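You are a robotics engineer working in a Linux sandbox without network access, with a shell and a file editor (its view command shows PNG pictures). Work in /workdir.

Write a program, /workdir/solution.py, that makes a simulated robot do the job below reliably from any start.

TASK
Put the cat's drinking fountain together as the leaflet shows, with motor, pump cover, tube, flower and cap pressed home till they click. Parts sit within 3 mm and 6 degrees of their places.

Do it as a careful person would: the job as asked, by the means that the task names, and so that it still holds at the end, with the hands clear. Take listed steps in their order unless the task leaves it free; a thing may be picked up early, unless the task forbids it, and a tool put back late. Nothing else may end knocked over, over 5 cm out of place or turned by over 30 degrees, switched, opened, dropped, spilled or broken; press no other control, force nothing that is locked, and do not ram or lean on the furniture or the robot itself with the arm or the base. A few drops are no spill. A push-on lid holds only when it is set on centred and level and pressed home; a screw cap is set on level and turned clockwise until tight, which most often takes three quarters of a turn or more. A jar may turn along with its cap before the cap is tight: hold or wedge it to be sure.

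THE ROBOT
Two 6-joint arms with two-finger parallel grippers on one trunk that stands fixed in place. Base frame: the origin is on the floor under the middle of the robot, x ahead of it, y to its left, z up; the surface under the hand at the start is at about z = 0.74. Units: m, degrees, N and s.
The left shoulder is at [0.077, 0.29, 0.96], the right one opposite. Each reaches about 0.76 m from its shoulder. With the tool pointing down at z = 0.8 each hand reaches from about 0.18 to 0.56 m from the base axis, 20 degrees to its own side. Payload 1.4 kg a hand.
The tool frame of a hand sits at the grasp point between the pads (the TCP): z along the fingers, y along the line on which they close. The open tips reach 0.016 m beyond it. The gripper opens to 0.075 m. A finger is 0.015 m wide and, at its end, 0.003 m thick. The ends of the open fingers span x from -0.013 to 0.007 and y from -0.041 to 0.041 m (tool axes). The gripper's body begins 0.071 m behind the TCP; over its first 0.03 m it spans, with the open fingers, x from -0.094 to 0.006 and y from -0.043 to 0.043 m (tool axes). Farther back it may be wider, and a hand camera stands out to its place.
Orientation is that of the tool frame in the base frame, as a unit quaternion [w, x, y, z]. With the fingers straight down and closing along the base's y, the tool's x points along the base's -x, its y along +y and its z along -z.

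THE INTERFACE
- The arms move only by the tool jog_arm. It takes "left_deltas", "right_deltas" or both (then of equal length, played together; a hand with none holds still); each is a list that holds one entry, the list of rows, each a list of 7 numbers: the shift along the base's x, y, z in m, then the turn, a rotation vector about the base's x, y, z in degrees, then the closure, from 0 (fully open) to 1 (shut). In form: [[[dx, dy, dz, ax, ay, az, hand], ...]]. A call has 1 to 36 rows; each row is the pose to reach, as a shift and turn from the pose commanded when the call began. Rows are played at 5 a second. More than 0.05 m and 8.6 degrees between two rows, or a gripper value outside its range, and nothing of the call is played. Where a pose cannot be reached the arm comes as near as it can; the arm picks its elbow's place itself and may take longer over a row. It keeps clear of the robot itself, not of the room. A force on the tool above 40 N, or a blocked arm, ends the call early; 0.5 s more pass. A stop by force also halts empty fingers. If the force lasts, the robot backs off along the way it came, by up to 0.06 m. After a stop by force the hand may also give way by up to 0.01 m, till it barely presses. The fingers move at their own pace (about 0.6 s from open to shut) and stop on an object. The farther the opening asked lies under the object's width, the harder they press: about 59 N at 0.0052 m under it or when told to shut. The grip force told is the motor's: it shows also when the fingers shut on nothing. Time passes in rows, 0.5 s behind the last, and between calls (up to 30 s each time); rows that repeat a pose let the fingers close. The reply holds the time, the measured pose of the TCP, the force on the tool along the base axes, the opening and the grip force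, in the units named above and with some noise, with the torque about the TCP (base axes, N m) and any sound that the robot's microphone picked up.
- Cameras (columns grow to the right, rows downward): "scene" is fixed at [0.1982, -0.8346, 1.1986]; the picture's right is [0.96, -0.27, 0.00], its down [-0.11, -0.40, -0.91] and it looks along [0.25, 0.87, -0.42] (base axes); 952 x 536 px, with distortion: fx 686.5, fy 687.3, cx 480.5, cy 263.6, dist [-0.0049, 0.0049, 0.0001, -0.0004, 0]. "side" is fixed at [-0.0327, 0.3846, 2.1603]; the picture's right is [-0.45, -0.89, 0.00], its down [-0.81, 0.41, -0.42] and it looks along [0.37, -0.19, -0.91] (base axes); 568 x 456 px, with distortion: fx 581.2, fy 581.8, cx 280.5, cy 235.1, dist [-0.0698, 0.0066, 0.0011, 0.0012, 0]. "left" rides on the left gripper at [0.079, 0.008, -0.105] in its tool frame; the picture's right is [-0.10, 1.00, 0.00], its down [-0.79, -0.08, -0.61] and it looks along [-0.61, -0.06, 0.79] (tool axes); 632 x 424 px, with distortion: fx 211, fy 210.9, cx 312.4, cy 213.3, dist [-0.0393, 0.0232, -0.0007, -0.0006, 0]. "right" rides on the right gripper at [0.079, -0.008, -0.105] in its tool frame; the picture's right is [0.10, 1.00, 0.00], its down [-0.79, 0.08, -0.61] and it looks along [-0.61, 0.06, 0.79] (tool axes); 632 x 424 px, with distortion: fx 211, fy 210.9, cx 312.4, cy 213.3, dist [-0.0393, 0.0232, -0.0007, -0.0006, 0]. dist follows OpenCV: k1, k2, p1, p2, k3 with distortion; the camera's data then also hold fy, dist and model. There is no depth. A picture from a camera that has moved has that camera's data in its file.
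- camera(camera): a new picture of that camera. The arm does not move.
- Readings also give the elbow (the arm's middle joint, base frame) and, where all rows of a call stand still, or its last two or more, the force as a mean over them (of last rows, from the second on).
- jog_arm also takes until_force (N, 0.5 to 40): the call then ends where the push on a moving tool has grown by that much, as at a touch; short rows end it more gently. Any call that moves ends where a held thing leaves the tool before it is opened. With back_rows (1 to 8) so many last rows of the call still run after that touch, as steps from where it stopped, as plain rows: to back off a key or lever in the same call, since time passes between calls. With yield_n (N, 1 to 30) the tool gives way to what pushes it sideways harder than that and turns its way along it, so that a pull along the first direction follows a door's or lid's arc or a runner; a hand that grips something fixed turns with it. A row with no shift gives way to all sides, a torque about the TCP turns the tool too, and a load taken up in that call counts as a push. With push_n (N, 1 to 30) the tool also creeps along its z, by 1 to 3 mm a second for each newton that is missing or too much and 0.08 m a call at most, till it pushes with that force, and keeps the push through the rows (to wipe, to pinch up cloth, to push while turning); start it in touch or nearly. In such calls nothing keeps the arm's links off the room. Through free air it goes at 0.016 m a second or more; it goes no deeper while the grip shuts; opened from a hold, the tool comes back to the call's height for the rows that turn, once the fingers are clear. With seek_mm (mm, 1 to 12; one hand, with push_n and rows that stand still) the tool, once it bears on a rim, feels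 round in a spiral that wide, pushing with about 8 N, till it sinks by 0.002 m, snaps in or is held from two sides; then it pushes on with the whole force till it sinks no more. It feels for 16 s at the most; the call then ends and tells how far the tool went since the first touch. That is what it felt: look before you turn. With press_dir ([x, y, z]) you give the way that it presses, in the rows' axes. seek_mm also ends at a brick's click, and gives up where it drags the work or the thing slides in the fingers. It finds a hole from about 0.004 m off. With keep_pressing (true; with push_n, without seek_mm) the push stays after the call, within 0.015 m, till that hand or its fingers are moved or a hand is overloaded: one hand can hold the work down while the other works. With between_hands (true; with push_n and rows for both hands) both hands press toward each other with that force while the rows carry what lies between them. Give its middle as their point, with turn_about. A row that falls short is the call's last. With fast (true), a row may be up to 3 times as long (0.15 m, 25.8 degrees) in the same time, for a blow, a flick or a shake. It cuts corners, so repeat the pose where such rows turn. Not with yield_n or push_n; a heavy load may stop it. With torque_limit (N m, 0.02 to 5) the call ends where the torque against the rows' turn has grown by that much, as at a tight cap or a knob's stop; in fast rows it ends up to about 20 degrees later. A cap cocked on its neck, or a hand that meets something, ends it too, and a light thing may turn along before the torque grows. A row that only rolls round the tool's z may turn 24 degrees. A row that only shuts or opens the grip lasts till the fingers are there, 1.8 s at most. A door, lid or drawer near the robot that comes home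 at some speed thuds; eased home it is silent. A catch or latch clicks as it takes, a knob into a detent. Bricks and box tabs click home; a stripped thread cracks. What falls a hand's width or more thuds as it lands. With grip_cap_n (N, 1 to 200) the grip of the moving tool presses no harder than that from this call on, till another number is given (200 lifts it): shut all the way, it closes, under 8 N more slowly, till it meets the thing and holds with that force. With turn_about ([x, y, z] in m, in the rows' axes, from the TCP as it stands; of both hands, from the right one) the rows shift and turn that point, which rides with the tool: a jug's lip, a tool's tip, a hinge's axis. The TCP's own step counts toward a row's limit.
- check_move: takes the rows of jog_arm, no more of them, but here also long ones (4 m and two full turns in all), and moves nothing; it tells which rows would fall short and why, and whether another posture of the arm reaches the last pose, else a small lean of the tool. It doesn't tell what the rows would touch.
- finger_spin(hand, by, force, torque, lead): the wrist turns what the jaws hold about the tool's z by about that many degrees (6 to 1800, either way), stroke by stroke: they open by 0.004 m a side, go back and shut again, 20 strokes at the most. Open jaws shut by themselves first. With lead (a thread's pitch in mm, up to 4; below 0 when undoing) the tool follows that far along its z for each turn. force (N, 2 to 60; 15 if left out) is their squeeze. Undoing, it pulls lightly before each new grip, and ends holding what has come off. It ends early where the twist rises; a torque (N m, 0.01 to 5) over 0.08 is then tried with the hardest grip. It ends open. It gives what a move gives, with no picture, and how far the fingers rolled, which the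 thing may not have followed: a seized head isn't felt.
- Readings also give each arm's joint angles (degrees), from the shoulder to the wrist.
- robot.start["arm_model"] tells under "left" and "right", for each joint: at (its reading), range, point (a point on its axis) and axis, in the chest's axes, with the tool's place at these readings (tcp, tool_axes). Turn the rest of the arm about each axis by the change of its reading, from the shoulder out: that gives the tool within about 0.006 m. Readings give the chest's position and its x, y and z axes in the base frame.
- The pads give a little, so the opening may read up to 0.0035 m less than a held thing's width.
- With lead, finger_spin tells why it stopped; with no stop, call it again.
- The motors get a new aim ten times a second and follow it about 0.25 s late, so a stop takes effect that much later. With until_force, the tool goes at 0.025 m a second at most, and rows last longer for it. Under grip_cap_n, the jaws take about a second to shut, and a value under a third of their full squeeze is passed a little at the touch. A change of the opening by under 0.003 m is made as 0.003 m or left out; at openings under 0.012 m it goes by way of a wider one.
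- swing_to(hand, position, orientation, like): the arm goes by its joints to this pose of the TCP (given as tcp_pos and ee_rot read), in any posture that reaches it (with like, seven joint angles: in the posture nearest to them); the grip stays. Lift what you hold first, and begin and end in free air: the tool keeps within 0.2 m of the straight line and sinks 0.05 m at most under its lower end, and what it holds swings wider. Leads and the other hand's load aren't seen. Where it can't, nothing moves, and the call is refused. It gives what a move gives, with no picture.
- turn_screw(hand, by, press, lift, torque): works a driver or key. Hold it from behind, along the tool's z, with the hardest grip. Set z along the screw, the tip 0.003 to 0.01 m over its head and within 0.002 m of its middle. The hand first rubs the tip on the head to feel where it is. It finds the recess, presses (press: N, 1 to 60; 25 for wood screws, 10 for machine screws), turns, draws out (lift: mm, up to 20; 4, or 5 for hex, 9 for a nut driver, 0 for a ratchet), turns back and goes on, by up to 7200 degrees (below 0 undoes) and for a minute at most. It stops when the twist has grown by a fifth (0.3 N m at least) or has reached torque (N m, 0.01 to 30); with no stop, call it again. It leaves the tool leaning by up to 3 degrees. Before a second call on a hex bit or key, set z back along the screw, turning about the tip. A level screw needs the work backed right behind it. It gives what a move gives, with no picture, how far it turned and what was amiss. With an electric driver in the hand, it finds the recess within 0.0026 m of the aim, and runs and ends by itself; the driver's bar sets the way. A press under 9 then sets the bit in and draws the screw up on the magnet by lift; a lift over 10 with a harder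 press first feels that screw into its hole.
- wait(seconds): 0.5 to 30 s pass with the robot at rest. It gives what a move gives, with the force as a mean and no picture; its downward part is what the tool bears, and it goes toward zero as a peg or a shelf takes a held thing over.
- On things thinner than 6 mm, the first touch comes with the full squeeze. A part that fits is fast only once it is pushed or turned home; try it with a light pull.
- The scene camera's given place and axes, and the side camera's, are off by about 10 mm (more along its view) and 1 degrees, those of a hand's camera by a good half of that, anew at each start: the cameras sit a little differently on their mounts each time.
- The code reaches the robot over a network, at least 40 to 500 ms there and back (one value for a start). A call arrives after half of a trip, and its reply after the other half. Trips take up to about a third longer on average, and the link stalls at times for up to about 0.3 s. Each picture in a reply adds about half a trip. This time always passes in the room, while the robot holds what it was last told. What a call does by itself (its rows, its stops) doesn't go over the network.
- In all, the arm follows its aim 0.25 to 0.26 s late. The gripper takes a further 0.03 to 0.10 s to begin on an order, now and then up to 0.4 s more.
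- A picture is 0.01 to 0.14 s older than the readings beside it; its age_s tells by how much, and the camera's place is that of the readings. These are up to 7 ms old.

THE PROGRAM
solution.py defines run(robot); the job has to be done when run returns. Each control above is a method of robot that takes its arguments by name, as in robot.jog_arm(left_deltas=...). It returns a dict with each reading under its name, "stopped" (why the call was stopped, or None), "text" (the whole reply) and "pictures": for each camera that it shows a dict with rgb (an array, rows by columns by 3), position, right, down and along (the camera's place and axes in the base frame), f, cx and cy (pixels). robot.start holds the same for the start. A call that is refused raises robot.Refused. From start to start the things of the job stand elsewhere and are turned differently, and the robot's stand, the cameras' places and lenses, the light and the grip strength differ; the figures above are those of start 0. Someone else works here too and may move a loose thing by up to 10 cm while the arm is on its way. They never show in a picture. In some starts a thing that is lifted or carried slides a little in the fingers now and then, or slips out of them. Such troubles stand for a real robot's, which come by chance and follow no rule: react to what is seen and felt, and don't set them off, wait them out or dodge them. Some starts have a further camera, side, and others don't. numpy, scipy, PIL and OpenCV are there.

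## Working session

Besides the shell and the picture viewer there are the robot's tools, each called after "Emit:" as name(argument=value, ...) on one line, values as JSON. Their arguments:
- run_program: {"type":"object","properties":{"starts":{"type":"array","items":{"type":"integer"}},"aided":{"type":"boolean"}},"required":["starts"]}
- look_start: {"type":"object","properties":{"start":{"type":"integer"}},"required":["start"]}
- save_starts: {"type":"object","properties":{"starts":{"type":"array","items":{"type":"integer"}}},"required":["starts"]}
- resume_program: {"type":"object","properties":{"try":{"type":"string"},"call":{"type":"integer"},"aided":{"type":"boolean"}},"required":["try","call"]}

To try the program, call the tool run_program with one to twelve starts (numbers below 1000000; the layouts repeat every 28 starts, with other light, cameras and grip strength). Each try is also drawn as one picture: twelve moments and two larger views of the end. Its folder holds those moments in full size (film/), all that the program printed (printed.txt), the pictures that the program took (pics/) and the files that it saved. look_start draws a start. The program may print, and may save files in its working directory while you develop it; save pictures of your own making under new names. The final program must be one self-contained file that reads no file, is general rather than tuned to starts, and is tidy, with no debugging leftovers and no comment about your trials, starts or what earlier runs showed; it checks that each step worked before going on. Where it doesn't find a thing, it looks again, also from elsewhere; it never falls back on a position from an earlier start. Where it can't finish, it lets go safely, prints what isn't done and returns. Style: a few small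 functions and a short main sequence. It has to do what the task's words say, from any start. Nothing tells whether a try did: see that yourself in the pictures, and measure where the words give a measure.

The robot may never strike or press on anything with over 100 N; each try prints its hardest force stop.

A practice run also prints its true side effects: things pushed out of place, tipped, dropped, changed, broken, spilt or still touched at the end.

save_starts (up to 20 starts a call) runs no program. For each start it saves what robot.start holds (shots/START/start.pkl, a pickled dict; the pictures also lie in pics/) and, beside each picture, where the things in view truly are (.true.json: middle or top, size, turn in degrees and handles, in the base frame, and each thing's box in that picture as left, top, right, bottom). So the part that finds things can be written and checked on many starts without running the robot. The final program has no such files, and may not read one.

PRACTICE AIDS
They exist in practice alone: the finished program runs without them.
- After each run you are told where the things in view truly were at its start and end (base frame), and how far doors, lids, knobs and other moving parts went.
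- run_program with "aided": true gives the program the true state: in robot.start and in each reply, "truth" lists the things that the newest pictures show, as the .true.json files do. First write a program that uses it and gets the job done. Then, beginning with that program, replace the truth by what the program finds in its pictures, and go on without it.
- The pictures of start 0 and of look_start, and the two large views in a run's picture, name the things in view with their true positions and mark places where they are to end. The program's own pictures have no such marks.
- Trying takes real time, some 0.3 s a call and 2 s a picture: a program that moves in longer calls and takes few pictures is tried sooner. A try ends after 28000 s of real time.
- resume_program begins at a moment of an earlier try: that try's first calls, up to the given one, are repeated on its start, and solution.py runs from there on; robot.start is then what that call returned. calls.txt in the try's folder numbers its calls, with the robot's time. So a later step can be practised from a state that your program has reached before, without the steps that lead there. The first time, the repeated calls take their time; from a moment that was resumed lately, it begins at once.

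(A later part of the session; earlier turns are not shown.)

```bash
cd /workdir; cat src/a_geometry* src/b_parts* src/e_arm*
```

```text
"""Put the cat's drinking fountain together, step by step as its leaflet shows.

The hand cameras find each part by colour and outline. The arms' readings are some millimetres
off, so every grasp and every insertion is aimed from pictures that show the part together with
the fingers or with its seat. Lengths are in millimetres and poses are 4 x 4 matrices.
"""
import re
from collections import namedtuple
from contextlib import suppress
from dataclasses import dataclass
from functools import cache
from itertools import product

import cv2
import numpy as np
from numpy.linalg import inv, norm
from scipy import ndimage
from scipy.optimize import least_squares
from scipy.spatial.distance import cdist
from scipy.spatial.transform import Rotation

TABLE = 740.0


class Trouble(Exception):
    """A step did not work."""


class Blocked(Trouble):
    """A hand has met something on its way."""


class Moved(Trouble):
    """A thing is elsewhere than was planned for."""


# ---------------------------------------------------------------- poses

def shift(x=0.0, y=0.0, z=0.0):
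    pose = np.eye(4)
    pose[:3, 3] = x, y, z
    return pose


def turn(axis, degrees):
    """The turn about an axis ('x', 'y' or 'z'), or one for each of many angles."""
    angle = np.radians(degrees)
    i, j = {'x': (1, 2), 'y': (2, 0), 'z': (0, 1)}[axis]
    pose = np.tile(np.eye(4), np.shape(angle) + (1, 1))
    pose[..., i, i] = pose[..., j, j] = np.cos(angle)
    pose[..., j, i], pose[..., i, j] = np.sin(angle), -np.sin(angle)
    return pose


def twist(step):
    """The pose that is shifted by step[:3] and turned by step[3:] (a rotation vector, degrees)."""
    pose = shift(*step[:3])
    pose[:3, :3] = Rotation.from_rotvec(step[3:], degrees=True).as_matrix()
    return pose


def step_between(start, end):
    """The shift and the turn (a rotation vector, degrees) that lead from one pose to another."""
    rotation = Rotation.from_matrix(end[:3, :3] @ start[:3, :3].T)
    return np.r_[end[:3, 3] - start[:3, 3], rotation.as_rotvec(degrees=True)]


def shifted(poses, by):
    poses = np.array(poses)
    poses[..., :3, 3] += by
    return poses


def raised(poses, by):
    return shifted(poses, [0, 0, by])


def stepped(pose, step):
    """The pose after a shift and a turn about its own origin, both in the base frame."""
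    result = shifted(pose, step[:3])
    result[:3, :3] = twist(step)[:3, :3] @ pose[:3, :3]
    return result


def apply(pose, points):
    return points @ np.swapaxes(pose[..., :3, :3], -1, -2) + (pose[:3, 3] if pose.ndim == 2 else pose[..., None, :3, 3])


def unit(vectors):
    return vectors / (norm(vectors, axis=-1, keepdims=True) + 1e-12)


def angle_of(y, x):
    return np.degrees(np.arctan2(y, x))


def pointing(heading, lean):
    """The tool's orientation: fingers down, leaning forward along a heading, closing level."""
    return turn('z', heading) @ turn('y', 180.0 - np.asarray(lean))


# ---------------------------------------------------------------- the parts

# How a picture changes from inside an edge to outside it (brightness and two hues), on a rim's near and far side.
EITHER, DARKER, LIGHTER, WARMER = (0, 0, 0), (-1, 0, 0), (1, 0, 0), (-.2, 1, 1)
FOOT, TOP, RIDGE, HOLLOW = (EITHER, EITHER), (DARKER, EITHER), (DARKER, DARKER), (LIGHTER, LIGHTER)
# A solid is a ring or a square frame; a rim is an edge that shows in pictures, or a ring of so many dots.
Solid = namedtuple('Solid', 'colour inner outer low high x y square', defaults=(0, 0, False))
Rim = namedtuple('Rim', 'radius height sides x y shape dots', defaults=(0, 0, 'round', 0))


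@dataclass(frozen=True, eq=False)
class Kind:
    name: str
    solids: list
    rims: list
    width: float = 0        # across the place where it is gripped
    grip: float = 0         # how far over its foot the fingertips stay
    mouth: float = 0        # height of its foot over the table when it meets its seat
    home: float = 0         # the same when it is home
    drop: float = 0         # how far over that it is let go, where the fingers have no room
    seats: tuple = ((0, 0),)
    face: tuple = ()        # if it takes a firm push: the height of a face for the fingertips, and their opening
    clicks: bool = False
    turns: tuple = (0,)     # turns about the upright that colour alone does not tell apart

    @property
    def radius(self):
        return max(solid.outer for solid in self.solids)

    @property
    def height(self):
        return max(solid.high for solid in self.solids)

    @property
    def square(self):
        return self.solids[0].square


CORNERS = ((38, 38), (-38, 38), (-38, -38), (38, -38))
BASIN = Kind(
    'basin',
    [Solid('teal', 75.8, 79.5, 0, 69.5, square=True), Solid('teal', 0, 79.5, 0, 8, square=True),
     Solid('teal', 20.6, 24.5, 7, 14.3), Solid('teal', 14.9, 17.9, 7, 16.3, 50), Solid('teal', 0, 2.9, 7, 48, -50)],
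    [Rim(79.5, 1.9, FOOT, shape='square'), Rim(77.42, 68.51, (LIGHTER, WARMER), shape='bead'),
     Rim(21.42, 12.76, HOLLOW), Rim(24.4, 14.62, RIDGE), Rim(24.43, 7.99, HOLLOW), Rim(19.96, 8.51, RIDGE),
     Rim(14.7, 16.7, HOLLOW, 50), Rim(17.91, 16.66, RIDGE, 50), Rim(17.21, 7.44, HOLLOW, 50), Rim(14.55, 8.11, RIDGE, 50),
     Rim(2.38, 49.41, RIDGE, -50)],
    width=4, grip=50, turns=(0, 90, 180, 270))
MOTOR = Kind(
    'motor', [Solid('black', 6.9, 19.78, 0, 24), Solid('black', 6.9, 16.5, 23, 30)],
    [Rim(19.53, .38, HOLLOW), Rim(19.83, 23.53, (EITHER, LIGHTER)), Rim(16.4, 28.96, (DARKER, LIGHTER)), Rim(6.83, 29.16, HOLLOW)],
    width=40, grip=12, mouth=14.5, home=8, face=(29.5, 20), clicks=True)
ROTOR = Kind(
    'rotor', [Solid('pale', 0, 11.34, 16.5, 29), Solid('black', 0, 6.04, 0, 17)],
    [Rim(6.02, .23, HOLLOW), Rim(11.48, 18.04, RIDGE), Rim(11.5, 28.74, RIDGE, shape='blades')],
    width=23, grip=20, mouth=38, home=20.5, turns=(0, 15, 30))
COVER = Kind(
    'pump cover', [Solid('grey', 0, 19.87, 0, 22), Solid('grey', 3.2, 5.85, 21, 34)],
    [Rim(19.88, -.06, FOOT), Rim(19.8, 21.37, TOP), Rim(5.88, 22.05, HOLLOW), Rim(5.85, 32.96, TOP), Rim(3.15, 34.11, HOLLOW)],
    width=40, grip=8, mouth=49.5, home=32, face=(22, 22), clicks=True)
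SLEEVE = Kind(
    'sleeve', [Solid('blue', 20.6, 27.92, 0, 32)],
    [Rim(28.01, .31, FOOT), Rim(27.82, 31.69, TOP), Rim(20.59, 31.92, HOLLOW)],
    width=56, grip=17, mouth=54, home=14.8)
TUBE = Kind(
    'tube', [Solid('pale', 6.3, 9.01, 2, 76), Solid('white', 6.3, 14, 0, 3)],
    [Rim(13.93, .7, RIDGE), Rim(14.07, 2.87, RIDGE), Rim(8.88, 75.14, TOP), Rim(6.06, 76.16, HOLLOW), Rim(7.2, 0, FOOT)],
    width=18, grip=50, mouth=66, home=54, face=(3, 22.5), clicks=True)
CARTRIDGE = Kind(
    'cartridge', [Solid('beige', 0, 13.95, 0, 42)],
    [Rim(13.94, 1.09, FOOT), Rim(13.67, 41.09, TOP)],
    width=28, grip=32, mouth=16.3, home=8, seats=((50, 0),), face=(42, 10))
FLOAT = Kind(
    'float', [Solid('red', 3.6, 12.77, 0, 18)],
    [Rim(12.77, .02, FOOT), Rim(12.78, 17.52, TOP), Rim(3.5, 17.83, HOLLOW)],
    width=26, grip=8, mouth=48, home=8, drop=25, seats=((-50, 0),))
HOLDER = Kind(
    'filter holder',
    [Solid('pale', 70.5, 75.4, 0, 18, square=True), Solid('white', 75, 80, 10.5, 13, square=True),
     Solid('white', 0, 75, 0, 3, square=True), Solid('white', 10, 14, 2, 26.6)]
    + [Solid('white', 21.6, 24.5, 2, 7, x, y) for x, y in CORNERS],
    [Rim(80.21, 13.2, FOOT, shape='square'), Rim(75.54, 18.34, RIDGE, shape='square'), Rim(70.6, 18.35, HOLLOW, shape='square'),
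     Rim(9.9, 26.56, HOLLOW), Rim(13.93, 26.19, TOP), Rim(13.67, 2.47, HOLLOW)]
    + [rim._replace(x=x, y=y) for x, y in CORNERS
       for rim in (Rim(21.61, 7.43, HOLLOW), Rim(24.64, 7.37, RIDGE), Rim(14.99, 2.64, HOLLOW, dots=8))],
    width=28, grip=10, mouth=130, home=59)
FILTER = Kind(
    'filter', [Solid('white', 0, 17.8, 0, 16.7), Solid('green', 17.8, 20.6, 0, 16.6)],
    [Rim(20.55, .73, FOOT), Rim(20.52, 16.56, TOP), Rim(17.8, 16.46, RIDGE)],
    width=42, grip=7, mouth=66.5, home=62, seats=CORNERS)
DISH = Kind(
    'dish',
    [Solid('grey', 78, 80, 0, 21, square=True), Solid('grey', 0, 80, 0, 17.7, square=True),
     Solid('grey', 10, 13.97, 17, 35)],
    [Rim(79.86, 20.43, FOOT, shape='square'), Rim(79.84, .01, FOOT, shape='square'), Rim(10.02, 35.22, HOLLOW), Rim(13.94, 34.58, TOP),
     Rim(50.14, 17.35, HOLLOW, dots=16), Rim(62.17, 17.33, HOLLOW, dots=24)],
    width=28, grip=21, mouth=121, home=72.7)
FLOWER = Kind(
    'flower', [Solid('white', 0, 26.5, 15, 18.6), Solid('white', 0, 13.24, 0, 16), Solid('white', 0, 5.35, 18, 26.7)],
    [Rim(27.98, 18.29, FOOT, shape='petals'), Rim(5.51, 26.4, TOP), Rim(5.42, 18.85, HOLLOW)],
    width=11, grip=20, mouth=130, home=117.6, face=(18.6, 17), clicks=True, turns=(0, 15, 30))
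CAP = Kind(
    'cap', [Solid('yellow', 0, 10.75, 0, 15.5)],
    [Rim(10.71, .19, FOOT), Rim(10.68, 15.37, TOP)],
    width=22, grip=4.5, mouth=144, home=136, face=(15.5, 4), clicks=True)
STEPS = [MOTOR, ROTOR, COVER, SLEEVE, TUBE, CARTRIDGE, FLOAT, HOLDER] + [FILTER] * 4 + [DISH, FLOWER, CAP]


@dataclass(eq=False)
class Thing:
    kind: Kind
    pose: np.ndarray        # of the middle of its foot, z along its axis
    failed: tuple = ()      # the arms and the tool's orientations with which it could not be taken
    misses: int = 0         # how many pictures in a row should have shown it and did not

    @property
    def middle(self):
        return apply(self.pose, np.array([0, 0, self.kind.height / 2]))

    @property
    def lying(self):
        return abs(self.pose[2, 2]) < .6

    def edges(self, eye):
        """Its edges, in its own frame, for an eye there: points, directions along and outward, sides."""
        pieces = ([rim_points(rim, eye) for rim in self.kind.rims]
                  + [flank_points(solid, eye) for solid in self.kind.solids])
        points, along, outward, sides = map(np.concatenate, zip(*pieces))
        return points, along, outward, sides * (self.pose[2, 2] > .6)


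def spread(solid, flat):
    """How far points (x, y) lie from a solid's axis, in its own sense: round or square."""
    x, y = flat[..., 0] - solid.x, flat[..., 1] - solid.y
    return np.maximum(abs(x), abs(y)) if solid.square else np.hypot(x, y)


def outside(solid, points):
    """How far points (in the thing's frame) lie outside a solid, taken without its hole."""
    return np.maximum(spread(solid, points) - solid.outer, abs(points[..., 2] - (solid.low + solid.high) / 2)
                      - (solid.high - solid.low) / 2)


def resting(kind, lying=False):
    """The pose of a part that rests on the table with its middle over the origin."""
    if not lying:
        return shift(z=TABLE)
    corners = np.array([(side * solid.outer, 0, z - kind.height / 2) for solid in kind.solids
                        for z in (solid.low, solid.high) for side in (-1, 1)])
    tips = turn('y', np.arange(65, 116))
    depths = apply(tips, corners)[..., 2].min(1)
    return shift(z=TABLE - depths.max()) @ tips[depths.argmax()] @ shift(z=-kind.height / 2)


def hits(solid, points, eye, slack):
    """Which lines of sight from the points to the eye pass through the solid, shrunk by slack."""
    way = eye - points
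    way = np.where(abs(way) < 1e-6, 1e-6, way)
    reach = solid.outer - slack
    a = ([solid.x - reach, solid.y - reach, solid.low + slack] - points) / way
    b = ([solid.x + reach, solid.y + reach, solid.high - slack] - points) / way
    first, last = np.maximum(np.minimum(a, b).max(1), 0), np.minimum(np.maximum(a, b).min(1), 1)
    nearest = (([solid.x, solid.y] - points[:, :2]) * way[:, :2]).sum(1) / (way[:, :2] ** 2).sum(1)
    at_first, at_last, at_nearest = (spread(solid, points + way * t[:, None])
                                     for t in (first, last, np.clip(nearest, first, last)))
    inside_hole = np.maximum(at_first, at_last) < solid.inner + slack if solid.inner else False
    return (last > first) & (solid.square | (at_nearest < reach)) & ~np.asarray(inside_hole)


def rim_points(rim, eye):
    """Points along a rim with their outward directions."""
    radius, spacing = rim.radius, 2.5
    if rim.shape in ('square', 'bead'):
        along = np.arange(10 - radius, radius - 9, spacing)
        outward, sides = np.tile([1.0, 0, 0], (len(along), 1)), 4
        points = np.c_[np.full(len(along), radius), along, 0 * along]
    elif rim.shape == 'petals':
        arc = np.radians(np.arange(-40, 41, 16))
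        outward, sides = np.c_[np.cos(arc), np.sin(arc), 0 * arc], 8
        points = 10 * outward + [radius - 10, 0, 0]
    elif rim.shape == 'blades':
        along, face = np.tile([5.5, 7, 8.5, 10], 2), np.repeat([1.0, -1], 4)
        outward, sides = np.c_[0 * face, face, 0 * face], 8
        points = np.c_[along, .7 * face, 0 * face]
    elif rim.dots:
        arc = np.radians(np.arange(0, 360 * (norm(eye) < 260), 60))
        outward, sides = np.c_[np.cos(arc), np.sin(arc), 0 * arc], rim.dots
        points = (2 if rim.dots > 8 else 1.4) * outward + [radius, 0, 0]
    else:
        outward, sides = np.array([[1.0, 0, 0]]), max(12, int(2 * np.pi * radius / spacing))
        points = radius * outward
    turns = turn('z', np.arange(sides) * 360 / sides)
    points = apply(turns, points).reshape(-1, 3) + [rim.x, rim.y, rim.height]
    outward = apply(turns, outward).reshape(-1, 3)
    along = np.cross([0, 0, 1], outward)
    if rim.shape == 'bead':
        upward = unit(np.cross(along, eye - points))
        points = points + 1.8 * upward * np.sign(upward[:, 2:])
    near = (outward * (eye - points)).sum(1, keepdims=True) > 0
    return points, along, outward, np.where(near, *rim.sides)


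def flank_points(solid, eye):
    """Points along the two lines where a round solid's wall turns away from the eye."""
    toward = eye[:2] - [solid.x, solid.y]
    heights = np.arange(solid.low + 2.5, solid.high - 1, 1.8)
    if solid.square or norm(toward) < 1.2 * solid.outer or len(heights) < 4:
        heights = heights[:0]
    spread_by = np.arccos(min(1, solid.outer / (norm(toward) + 1e-9)))
    arc = np.repeat(np.arctan2(toward[1], toward[0]) + np.array([spread_by, -spread_by]), len(heights))
    outward = np.c_[np.cos(arc), np.sin(arc), 0 * arc]
    points = solid.outer * outward + np.c_[solid.x + 0 * arc, solid.y + 0 * arc, np.tile(heights, 2)]
    return points, 0 * points + [0, 0, 1], outward, 0 * points


def hidden(points, eye, things, owner=None):
    """Which points the things hide from the eye."""
    behind = np.zeros(len(points), bool)
    rays = unit(points - eye)
    for thing in things:
        near = norm(np.cross(rays, thing.middle - eye), axis=1) < 1.5 * thing.kind.radius + thing.kind.height / 2
        if near.any():
            frame = inv(thing.pose)
            for solid in thing.kind.solids:
                behind[near] |= hits(solid, apply(frame, points[near]), apply(frame, eye), .6 if thing is owner else -.5)
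    return behind




# ---------------------------------------------------------------- the arms

UPPER_ARM, FOREARM, ELBOW_BEND, WRIST, HAND = 264.0, 252.2, 13.77, 74.0, (44.0, 0.0, 166.3)
JOINT_RANGES = np.array([(-145, 170), (-85, 115), (ELBOW_BEND + 8, 172), (-85, 85), (5, 175), (-115, 115)])
WIDEST = 75.0
PAD, TIP = 11.0, 16.0       # how far beyond the TCP the fingers take a part, and where they end
# How far an arm's readings may be off: each joint's (degrees), then the place of its base (mm).
ARM_DOUBT = np.array([.5, .6, 1.5, 2, 1.5, 2.5, 12, 4, 5])


def pose_in(reply, hand):
    pose = shift(*1000 * np.array(reply[hand + '_tcp_pos']))
    pose[:3, :3] = Rotation.from_quat(np.roll(reply[hand + '_ee_rot'], -1)).as_matrix()
    return pose


class Arm:
    """One arm. Its poses are true ones: what the pictures show of its readings' error is allowed for."""

    def __init__(self, robot, hand):
        self.robot, self.hand, self.side = robot, hand, 1 if hand == 'left' else -1
        self.base = np.array([60.0, 300 * self.side, 960])
        self.reply, self.opening, self.post = robot.start, WIDEST, None
        self.error, self.error_spread = np.zeros(9), np.diag(ARM_DOUBT ** 2)
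        self.mount, self.mount_share = None, -1
        self.lag = np.zeros(3)              # how far the tool has fallen behind its commands since it last moved freely
        self.lead = 0.0                     # how far it is drawn in to press straight down
        self.clicks = 0                     # how many parts were heard to click home, less those that popped out again
        self.held = self.grip = None        # the thing in its fingers, and that thing's pose in the tool's frame

    def joints(self, poses):
        wrist = apply(poses, -np.array([HAND]))[..., 0, :] - self.base
        swing = angle_of(wrist[..., 1], wrist[..., 0])
        rest = turn('z', -swing) @ poses
        pitch = angle_of(rest[..., 0, 2], rest[..., 2, 2]) % 360
        rest = turn('y', -pitch) @ rest
        out = norm(wrist[..., :2], axis=-1) - 20 - WRIST * np.sin(np.radians(pitch))
        up = wrist[..., 2] - WRIST * np.cos(np.radians(pitch))
        bend = np.arccos(np.clip((out ** 2 + up ** 2 - UPPER_ARM ** 2 - FOREARM ** 2) / (2 * UPPER_ARM * FOREARM), -1, 1))
        shoulder = angle_of(out, up) - angle_of(FOREARM * np.sin(bend), UPPER_ARM + FOREARM * np.cos(bend))
        elbow = np.degrees(bend) + ELBOW_BEND
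        return np.stack([-self.side * swing, shoulder, elbow, pitch - shoulder - elbow,
                         90 - self.side * angle_of(-rest[..., 1, 2], rest[..., 2, 2]),
                         -self.side * angle_of(-rest[..., 0, 1], rest[..., 0, 0])], -1)

    def tool_at(self, joints):
        swing, shoulder, elbow, pitch, sway, roll = np.moveaxis(joints, -1, 0)
        return (shift(*self.base) @ turn('z', -self.side * swing) @ shift(x=20) @ turn('y', shoulder) @ shift(z=UPPER_ARM)
                @ turn('y', elbow - ELBOW_BEND) @ shift(z=FOREARM) @ turn('y', pitch + ELBOW_BEND) @ shift(z=WRIST)
                @ turn('x', self.side * (90 - sway)) @ turn('z', -self.side * roll) @ shift(*HAND))

    def truly(self, reading, error=None):
        return self.pose_for(self.joints(reading), error)

    def pose_for(self, joints, error=None):
        """The tool's true pose at these joint readings."""
        error = self.error if error is None else error
        return shifted(self.tool_at(joints + error[:6]), error[6:])

    def joints_for(self, poses):
        """The joint readings at which the tool truly has these poses."""
        return self.joints(shifted(poses, -self.error[6:])) - self.error[:6]

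    def leeway(self, poses):
        """How many degrees the joints stay from their limits, and the elbow from being straight."""
        joints = self.joints_for(poses)
        joints[..., 2] += min(0, self.error[2])
        return np.minimum(joints - JOINT_RANGES[:, 0], JOINT_RANGES[:, 1] - joints).min(-1)

    def distance(self, points):
        return norm((points - self.base - self.error[6:])[..., :2], axis=-1)

    def heading(self, point):
        return angle_of(point[1] - self.base[1], point[0] - self.base[0])

    def within_reach(self, poses):
        """The poses, drawn in where they are too far out, and with no joint past its end."""
        inward = unit((self.base - poses[..., :3, 3]) * [1, 1, 0])
        options = self.joints_for(np.array([shifted(poses, by * inward) for by in range(0, 120, 3)]))
        bent = options[..., 2:3] + min(0, self.error[2]) > JOINT_RANGES[2, 0]
        return self.pose_for(np.clip(np.take_along_axis(options, bent.argmax(0)[None], 0)[0], *JOINT_RANGES.T))

    def error_effect(self, reading):
        """How each of the nine errors shifts and turns the tool."""
        tool = self.truly(reading)
        return np.transpose([step_between(tool, self.truly(reading, self.error + .01 * way)) / .01 for way in np.eye(9)])

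    def doubt(self, reading):
        """How far the tool may be from where it is taken to be, along and about its own axes."""
        effect = np.kron(np.eye(2), reading[:3, :3].T) @ self.error_effect(reading)
        return np.sqrt(np.diag(effect @ self.error_spread @ effect.T)) + np.repeat([1.3, .2], 3)

    def learn(self, reading, seen):
        """Takes in that a picture showed the tool at one pose while it read another."""
        effect = self.error_effect(reading)
        self.error_spread += np.diag([.03] * 3 + [.08] * 3 + [.7] * 3) ** 2
        noise = np.diag([1, 1, 1, .3, .3, .3]) ** 2
        gain = self.error_spread @ effect.T @ inv(effect @ self.error_spread @ effect.T + noise)
        self.error = self.error + gain @ step_between(self.truly(reading), seen)
        self.error[6:] += step_between(self.truly(reading), seen)[:3]
        self.error_spread -= gain @ effect @ self.error_spread

    @property
    def reading(self):
        return pose_in(self.reply, self.hand)

    @property
    def tool(self):
        return self.truly(self.reading)

    @property
    def width(self):
        return 1000 * self.reply[self.hand + '_width']

    @property
    def push(self):
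        """With how many newtons the tool presses down."""
        return self.reply.get(self.hand + '_mean force', self.reply[self.hand + '_ft_force'])[2]

    @property
    def holds(self):
        return self.held is not None and self.width > 3

    def listen(self, reply):
        heard = ' '.join(re.findall('heard:.*', reply['text']))
        self.clicks += len(re.findall('snap|click', heard)) - heard.count('pop')
        return reply

    def view(self):
        picture = self.listen(self.robot.camera(camera=self.hand))['pictures'][self.hand]
        if self.mount_share < .9 and self.opening == WIDEST:
            self.mount, self.mount_share = max((self.mount, self.mount_share), true_mount(picture, self.reading, self.width),
                                               key=lambda entry: entry[1])
        view = View(picture, self.tool, self.mount, self.width)
        view.arm, view.reading = self, self.reading
        return view

    def move(self, poses, pace=30.0, rest=2, **options):
        """Moves through the poses with at most pace mm a row, and rests there."""
        rows = [self.reading]
        for pose in poses:
            start, step = rows[-1], step_between(rows[-1], self.tool_at(self.joints_for(pose)))
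            count = int(max(norm(step[:3]) / pace, norm(step[3:]) / 7)) + 1
            rows += [stepped(start, step * k / count) for k in range(1, count + 1)]
        rows += rows[-1:] * rest
        for first in range(0, len(rows) - 1, 36):
            deltas = [[*(step_between(rows[first], row) / [1000, 1000, 1000, 1, 1, 1]).tolist(), 1 - self.opening / WIDEST]
                      for row in rows[first + 1:first + 37]]
            self.reply = self.listen(self.robot.jog_arm(**{self.hand + '_deltas': [deltas]}, **options))
            if self.reply['stopped'] or 'meet the other arm' in self.reply['text']:
                self.lag = np.zeros(3)
                raise Trouble(f'the {self.hand} arm was stopped')
        self.lag = self.lag + (rows[-1] - self.reading)[:3, 3]

    def nudge(self, step, pace=10.0):
        self.move([stepped(self.tool, np.r_[step, 0, 0, 0][:6])], pace)

    def bear_down(self, by, push):
        """Lowers the command. Under a push the joints give so that the hand drifts outward: it is drawn in by as much."""
        outward = unit((self.tool[:3, 3] - self.base) * [1, 1, 0])
        lever = self.tool[:3, :3] @ np.add(HAND, (0, 0, WRIST + TIP)) @ outward
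        lead = (.25 + lever / 120) * max(push, 0)
        self.nudge((self.lead - lead) * outward - [0, 0, by], 3)
        self.lead = lead

    def rise(self, by):
        self.move([self.within_reach(raised(self.tool, by))], 8)

    def off(self, pose):
        """How far the tool is from a pose; height and turns count less."""
        return norm(step_between(self.tool, pose) * [1, 1, .4, .4, .4, .4])

    def steer(self, pose, within=1.5):
        """Goes to a pose in free air, and makes up for how far the soft joints fall short."""
        for _ in range(5):
            if self.off(pose) < within:
                return
            self.nudge(step_between(self.tool, pose) * [1, 1, 1, .8, .8, .8])
            if self.push > 14 or norm(self.lag[:2]) > 11:
                raise Blocked(f'the {self.hand} hand met something')
        if self.off(pose) > within + 3:
            raise Trouble(f'the {self.hand} hand does not get there')

    def set_fingers(self, opening, **options):
        self.opening = float(np.clip(opening, 0, WIDEST))
        self.move([], rest=6, **options)
```

```bash
cd /workdir; cat src/j_act* src/k_main*
```

```text
# ---------------------------------------------------------------- moving about

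# Poses from which a hand looks at the table: bearing outward, distance from the arm's base, height, lean.
PARKING = (25, 270, 970, 0)
FIRST_TOUR = [PARKING, (-5, 310, 950, 5), (-35, 340, 950, 5), (-30, 490, 970, 22), (-3, 490, 970, 22), (22, 470, 970, 22)]
SECOND_TOUR = [(10, 520, 930, 25), (-15, 520, 930, 25), (-40, 500, 950, 22), (-22, 400, 940, 10), (10, 400, 920, 10),
               (15, 230, 930, -5), (-40, 250, 930, -5)]


def lookout(arm, bearing, distance, height, lean):
    return shift(*arm.base[:2]) @ turn('z', arm.side * bearing) @ shift(distance, 0, height) @ pointing(0, lean)


def lookouts_on(work, point):
    """Three lookouts, for the nearer arm, round a point."""
    arm = work.nearest(point)
    lean = np.clip((arm.distance(point) - 400) / 8, 0, 25)
    distance = np.clip(arm.distance(point) - 5 * lean, 260, 520)
    return [(arm, (np.clip(arm.side * arm.heading(point) + aside, -45, 30), distance, 940, lean)) for aside in (0, 12, -12)]


def travel(work, arm, goal, post=None):
    """Rises clear of everything and goes to above the goal, swinging where the arm is drawn in."""
    ends = np.array([arm.tool, goal])
    joints = arm.joints_for(arm.within_reach(ends))
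    far = arm.distance(ends[:, :3, 3]).argmax()
    via = np.r_[joints[far, 0], joints[1 - far, 1:4], joints[far, 4:]]
    way = arm.pose_for(along_line(np.array([joints[0], via, joints[1]]) * [2, 1.5, 1, 1, 1, 1], 7) / [2, 1.5, 1, 1, 1, 1])
    ground, points = work.ground(arm.held), hand_points(WIDEST)
    if arm.held:
        points = np.r_[points, apply(arm.grip, skin_points(arm.held.kind, 10))]
    for _ in range(2):
        heights = way[:, 2, 3] + ground.lift(apply(way, points))
        way[:, 2, 3] = np.minimum(np.maximum.accumulate(heights), np.maximum.accumulate(heights[::-1])[::-1])
        way = arm.within_reach(way)
    arm.post = None
    arm.move([way[0], way[0], *way])
    arm.post, arm.lag = post, np.zeros(3)


def park(work, arm):
    if arm.post != 'parked':
        travel(work, arm, lookout(arm, *PARKING), 'parked')


def go(work, arm, goal):
    """Goes to above the goal, with the other arm out of the way."""
    if work.other(arm).post == 'watching':
        park(work, arm)
    park(work, work.other(arm))
    travel(work, arm, goal)


def come_to_watch(work, arm, busy):
    """Brings a free hand to where it sees the fountain from above and aside, clear of the other hand's poses there."""
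    middle, others = work.basin.middle, apply(busy, hand_points(WIDEST)).reshape(-1, 3)
    posts = [shift(*middle[:2]) @ turn('z', arm.heading(middle)) @ shift(-back, aside * arm.side, 985) @ pointing(0, 15)
             for back, aside in sorted(product(range(60, 221, 20), (165, 185, 205)), key=sum)]
    arm.opening = WIDEST
    go(work, arm, max(posts, key=lambda post: min(cdist(apply(post, hand_points(WIDEST)), others).min(), 60)))
    arm.move([], rest=4)
    for _ in range(2):
        work.look(arm)
    if norm(work.basin.middle - middle) > 15:
        raise Moved('the basin has been moved')
    arm.post = 'watching'


def tour(work, lookouts):
    """Yields a view from each lookout, with the fingers wide open."""
    for arm, spot in lookouts:
        go(work, arm, lookout(arm, *spot))
        if arm.opening < WIDEST:
            arm.set_fingers(WIDEST)
        yield arm.view()


def sought(work, anyhow=False):
    kinds = dict.fromkeys(work.missing())
    return [(kind, lying) for kind in kinds for lying in (False, True) if lying == (kind is TUBE) or anyhow and not kind.square]


def survey(work):
    """Finds the table and the parts on it."""
    views = list(tour(work, product(work.arms, FIRST_TOUR)))
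    calibrate(work.arms, views)
    for view in views:
        view.tool = view.arm.truly(view.reading)
    work.take_in([sighting for view in views for sighting in sightings(view, sought(work))])
    for view in views:
        view.tool = view.arm.truly(view.reading)
        work.match(view)
    work.table = table_map(views, work.things)
    work.room = room_map(work.table)


def search(work):
    """Looks for the things that are missing: where they were last, then all over the table."""
    near = [spot for thing in work.lost for spot in lookouts_on(work, thing.middle)]
    found, views = [], tour(work, near + list(product(work.arms, SECOND_TOUR + FIRST_TOUR)))
    while not work.complete() and (view := next(views, None)):
        work.match(view)
        found += sightings(view, sought(work, anyhow=True))
        work.take_in(found, least=.3)
    work.take_in(found)
    work.lost = []


# ---------------------------------------------------------------- taking and leaving parts

# Where a part is tried on its seat, one after the other: along the camera's line of sight and across it.
TRIALS = ((0, 0), (-1.5, 0), (1.5, 0), (0, 1.5), (0, -1.5), (-3, 0), (3, 0))


def home_in(work, arm, goal, within, looks):
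    """Steers and looks by turns, till a picture shows the tool at its goal: the joints have play."""
    for _ in range(looks):
        arm.steer(arm.within_reach(goal()), .7 * within)
        work.look(arm)
        if arm.off(arm.within_reach(goal())) < within:
            break


def expect(work, thing):
    if thing not in work.seen:
        work.lose(work.basin if thing in work.fountain else thing)
        raise Trouble(f'the {thing.kind.name} is not where it was')


def close_in(work, arm, thing, grasp, opening):
    """Brings the open fingers round a thing, looking on the way down."""
    places = {other: other.middle for other in work.things}

    def over(gap):
        if any(other not in work.things or norm(other.middle - place) > 15 for other, place in places.items()):
            raise Moved('something has been moved')
        return raised(thing.pose @ grasp, gap)

    go(work, arm, over(30))
    arm.set_fingers(opening)
    work.look(arm)
    home_in(work, arm, lambda: over(25), 2.5, 4)
    expect(work, thing)
    home_in(work, arm, lambda: over(0), 1.6, 3)


def pick(work, arm, thing, grasp):
    kind = thing.kind
    close_in(work, arm, thing, grasp, kind.width + TAKE)
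    grip = inv(arm.tool) @ thing.pose
    arm.set_fingers(0, grip_cap_n=60 if kind.face else 45 if kind.square else 25)
    if abs(arm.width - kind.width + 1.5) > 4:
        arm.set_fingers(kind.width + TAKE)
        raise Trouble(f'the fingers did not close on the {kind.name}')
    arm.held, arm.grip = thing, shifted(grip, [0, -apply(grip, np.array([0, 0, kind.grip + 7]))[1], 0])
    arm.rise(20)
    work.look(arm)


def foot_height(arm):
    """How high over the table the held part's foot is, or else the fingertips."""
    return (arm.tool @ (arm.grip if arm.held else shift(z=TIP)))[2, 3] - TABLE


def sink(arm, level, force):
    """Lowers the held part towards a level over the table, till it bears on something. The arm gives under a push."""
    free, arm.lead = min(arm.push, 2), 0
    for _ in range(30):
        push = max(arm.push - free, 0)
        gap = foot_height(arm) + push / 5 - level
        if gap < -2.5 or push > (force if gap < 4 else max(force, 9)):
            break
        arm.bear_down(np.clip(gap / 2, 2.5, 7 if push < 3 else 3.5), push * (push > 3))


def unload(arm):
    """Takes the push off the hand."""
    for _ in range(4):
        if arm.push < 4:
            break
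        arm.bear_down(-arm.push / 1.8, arm.push / 4)
    arm.lead = 0


def press(work, arm, more=0):
    """Pushes straight down till the fountain's parts have clicked, and so many more, or with all due force."""
    for _ in range(36):
        if work.clicks_due + more <= 0 or arm.push > 33:
            break
        arm.bear_down(2.5, (arm.push + 2) * (arm.push > 3))
    unload(arm)


def release(work, arm, opening):
    """Lets go of the part and draws the fingers up off it."""
    arm.set_fingers(opening)
    kind, arm.held = arm.held.kind, None
    arm.rise(kind.height - kind.grip + 12)


def put_down(work, arm, places):
    """Stands the held part on the best of the places on the table."""
    thing, place = arm.held, spun_to_suit(work, arm, places)
    go(work, arm, raised(place, 25) @ inv(arm.grip))
    work.look(arm)
    for gap in (25, 6):
        home_in(work, arm, lambda: raised(place, gap) @ inv(arm.grip), 2.5, 2)
    sink(arm, place[2, 3] - TABLE, 3)
    thing.pose = shifted(place, ((arm.tool @ arm.grip)[:3, 3] - place[:3, 3]) * [1, 1, 0])
    unload(arm)
    release(work, arm, thing.kind.width + TAKE)
    work.look(arm)


def let_go(work, arm):
    """Sets down whatever the hand still holds, however that lies in the fingers; it is then to be found anew."""
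    thing = arm.held
    arm.move([], rest=5)
    thing.pose = arm.tool @ arm.grip
    if arm.holds:
        lowest = apply(thing.pose, skin_points(thing.kind, 10))[:, 2].min()
        upright = shift(*thing.middle[:2], lowest) @ turn('z', angle_of(thing.pose[1, 0], thing.pose[0, 0]))
        arm.grip, thing.pose = inv(arm.tool) @ upright, upright
        thing.pose = spun_to_suit(work, arm, free_places(work, thing, work.ground(thing)))
        go(work, arm, raised(thing.pose, 30) @ inv(arm.grip))
        goal = raised(thing.pose, 20) @ inv(arm.grip)
        work.match(arm.view())
        arm.steer(arm.within_reach(goal), 3)
        sink(arm, -5, 4)
        unload(arm)
    work.lose(thing)
    release(work, arm, arm.width + TAKE)


def drag(work, arm, thing, way):
    """Bears on a part with the shut fingers and draws it nearer."""
    close_in(work, arm, thing, dragging_grasp(work, arm, thing), 0)
    start, level = arm.tool, 3 if thing.kind.square else foot_height(arm) - 10
    for _ in range(4):
        sink(arm, level, 7)
        arm.nudge(25 * way, 6)
    thing.pose = shifted(thing.pose, (arm.tool - start)[:3, 3] * [.7, .7, 0])
    arm.nudge(-arm.lag)
    arm.rise(70)
    work.look(arm)


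def enter(work, arm, seat):
    """Lowers the held part into its seat (a pose in the basin's frame), trying a little aside where it catches."""
    kind = arm.held.kind
    depth = kind.mouth - kind.home

    def over(height):
        return work.basin.pose @ raised(seat, height) @ inv(arm.grip)

    if kind.square:
        come_to_watch(work, work.other(arm), np.array([over(height) for height in (0, depth / 2, depth + 15)]))
    else:
        park(work, work.other(arm))
    travel(work, arm, over(depth + 15))
    sight = unit((work.look(arm).eye - arm.held.middle) * [1, 1, 0])
    home_in(work, arm, lambda: over(max(depth + 12, 82 - kind.home)), 2, 3)
    expect(work, work.basin)
    gap = depth + 1
    for aside in np.dot(TRIALS, [sight, np.cross([0, 0, 1], sight)]):
        with suppress(Blocked):
            home_in(work, arm, lambda: shifted(over(gap + 3), aside * (gap > depth - 4)), .8, 8)
        sink(arm, kind.home + kind.drop, 13 if kind is CARTRIDGE else 6)
        unload(arm)
        work.look(arm, pushed=True)
        gap = foot_height(arm) - kind.home + min(kind.radius, 20) * max(norm(arm.held.pose[2, :2]) - .035, 0)
        if gap - kind.drop < min(depth - 2, 5.5 if kind is CARTRIDGE else 4.5):
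            return
        arm.rise(4)
    raise Trouble(f'the {kind.name} does not go into its seat')


def sits(work, arm, thing):
    """Tells whether a part has stayed in its seat. If not, its pose is that which the picture shows."""
    view, seat = work.look(arm), thing.pose
    match = fit(view, [on_table(thing, 2, 2, 3, 1)], work.things)[thing]
    aside = norm(np.cross(thing.middle - Thing(thing.kind, seat).middle, unit(thing.middle - view.eye)))
    work.check = match, aside, step_between(seat, thing.pose)
    if match.count > 30 and match.share > .6 and (aside > 3 or thing.pose[2, 2] < np.cos(np.radians(5.5))):
        return False
    thing.pose = seat
    return True


def insert(work, arm, seat):
    """Puts the held part in its seat and lets go. The squat ones at the bottom are pressed home in the grip."""
    thing, kind = arm.held, arm.held.kind
    seat = inv(work.basin.pose) @ spun_to_suit(work, arm, work.basin.pose @ seat[None], True)
    enter(work, arm, seat)
    if kind in (MOTOR, COVER):
        press(work, arm, 1)
    release(work, arm, kind.width + LEAVE)
    thing.pose = work.basin.pose @ seat
    work.loose.remove(thing)
    work.fountain.append(thing)
    if not sits(work, arm, thing) and not kind.clicks:
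        work.loose.append(work.fountain.pop())
    elif kind is CARTRIDGE:
        press_on(work, thing, 1)


def press_on(work, thing, more=0):
    """Presses on a seated part with the fingertips: pressed in the grip, a tall one may lever a lower one out."""
    arm, grasp = pressing_grasp(work, thing)
    opening = thing.kind.face[1]
    close_in(work, arm, thing, grasp, opening + 8)
    arm.set_fingers(opening)
    press(work, arm, more)
    arm.rise(8)
    arm.set_fingers(opening + 8)
    arm.rise(thing.kind.height - thing.kind.face[0] + 12)


# ---------------------------------------------------------------- the job

def carry(work, thing, barred=None):
    """Makes the next move with a part on its way to its seat, or out of a barred area."""
    move = next_move(work, thing, barred)
    if move is None:
        if barred is not None:
            raise Trouble(f'the {thing.kind.name} is in the way')
        return fetch(work, thing)
    try:
        pick(work, move.arm, thing, move.grasp)
    except Moved:
        raise
    except Trouble:
        thing.failed += ((move.arm, thing.pose @ move.grasp),)
        raise
    if move.is_seat:
        insert(work, move.arm, move.place)
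    else:
        put_down(work, move.arm, move.place[None])


def clear(work, thing, by, margin):
    """Carries the other parts out of the way along which a thing is to be shifted."""
    for _ in range(12):
        if others := [other for other in in_the_way(work, swept(thing, by, margin)) if other is not thing]:
            carry(work, others[0], swept(thing, by, margin + 14))


def fetch(work, thing):
    """Makes room in front of a part that cannot be taken, and drags it nearer if it still cannot."""
    arm = work.nearest(thing.middle)
    way = unit((arm.base - thing.middle) * [1, 1, 0])
    clear(work, thing, (110 if thing.kind.square else 230) * way, max(14, 60 - thing.kind.radius))
    if next_move(work, thing) is None:
        drag(work, arm, thing, way)


def slide_basin(work, by):
    arm, grasp = wall_grasp(work, by)
    close_in(work, arm, work.basin, grasp, 30)
    arm.set_fingers(0, grip_cap_n=40)
    start = arm.tool
    for _ in range(2):
        arm.nudge((by - (arm.tool - start)[:3, 3]) * [1, 1, 0], 8)
    arm.nudge(-.6 * arm.lag * [1, 1, 0])
    work.basin.pose = shifted(work.basin.pose, (arm.tool - start)[:3, 3] * [1, 1, 0])
    arm.set_fingers(24)
    arm.rise(35)
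    work.look(arm)
    expect(work, work.basin)


def set_basin(work):
    """Slides the basin to where the hands reach well into it, moving parts aside first."""
    by = basin_shift(work)
    if by.any():
        clear(work, work.basin, by, 14)
        slide_basin(work, by)
    work.site = work.basin.middle


def advance(work, step):
    """Does the next thing that is needed for a step of the leaflet."""
    kind = STEPS[step]
    search(work)
    things = [thing for thing in work.loose if thing.kind is kind]
    if BASIN in work.missing():
        raise Trouble('the basin is nowhere to be seen')
    if norm(work.basin.middle - work.site) > 30 and step <= STEPS.index(HOLDER):
        set_basin(work)
    elif len(work.fountain) > step + 1:
        press_on(work, [thing for thing in work.fountain if thing.kind.clicks][-1])
    elif things:
        carry(work, things[0])
    else:
        raise Trouble(f'the {kind.name} is nowhere to be seen')


def free_hands(work):
    for arm in work.arms:
        if arm.held:
            let_go(work, arm)


def fit_part(work, step):
    """Tries till a step's part sits in the fountain and all has clicked. Tells whether it does."""
    for _ in range(14):
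        try:
            free_hands(work)
            advance(work, step)
        except Trouble as trouble:
            print('Trying again:', trouble)
        if len(work.fountain) > step + 1 and work.clicks_due <= 0:
            return True
    return False


def run(robot):
    work, done = Workplace(robot), 0
    survey(work)
    while done < len(STEPS) and fit_part(work, done):
        done += 1
    with suppress(Trouble):
        free_hands(work)
        for arm in work.arms:
            park(work, arm)
    print('Not fitted: ' + ', '.join(kind.name for kind in STEPS[done:]) if STEPS[done:] else 'The fountain is put together.')
```

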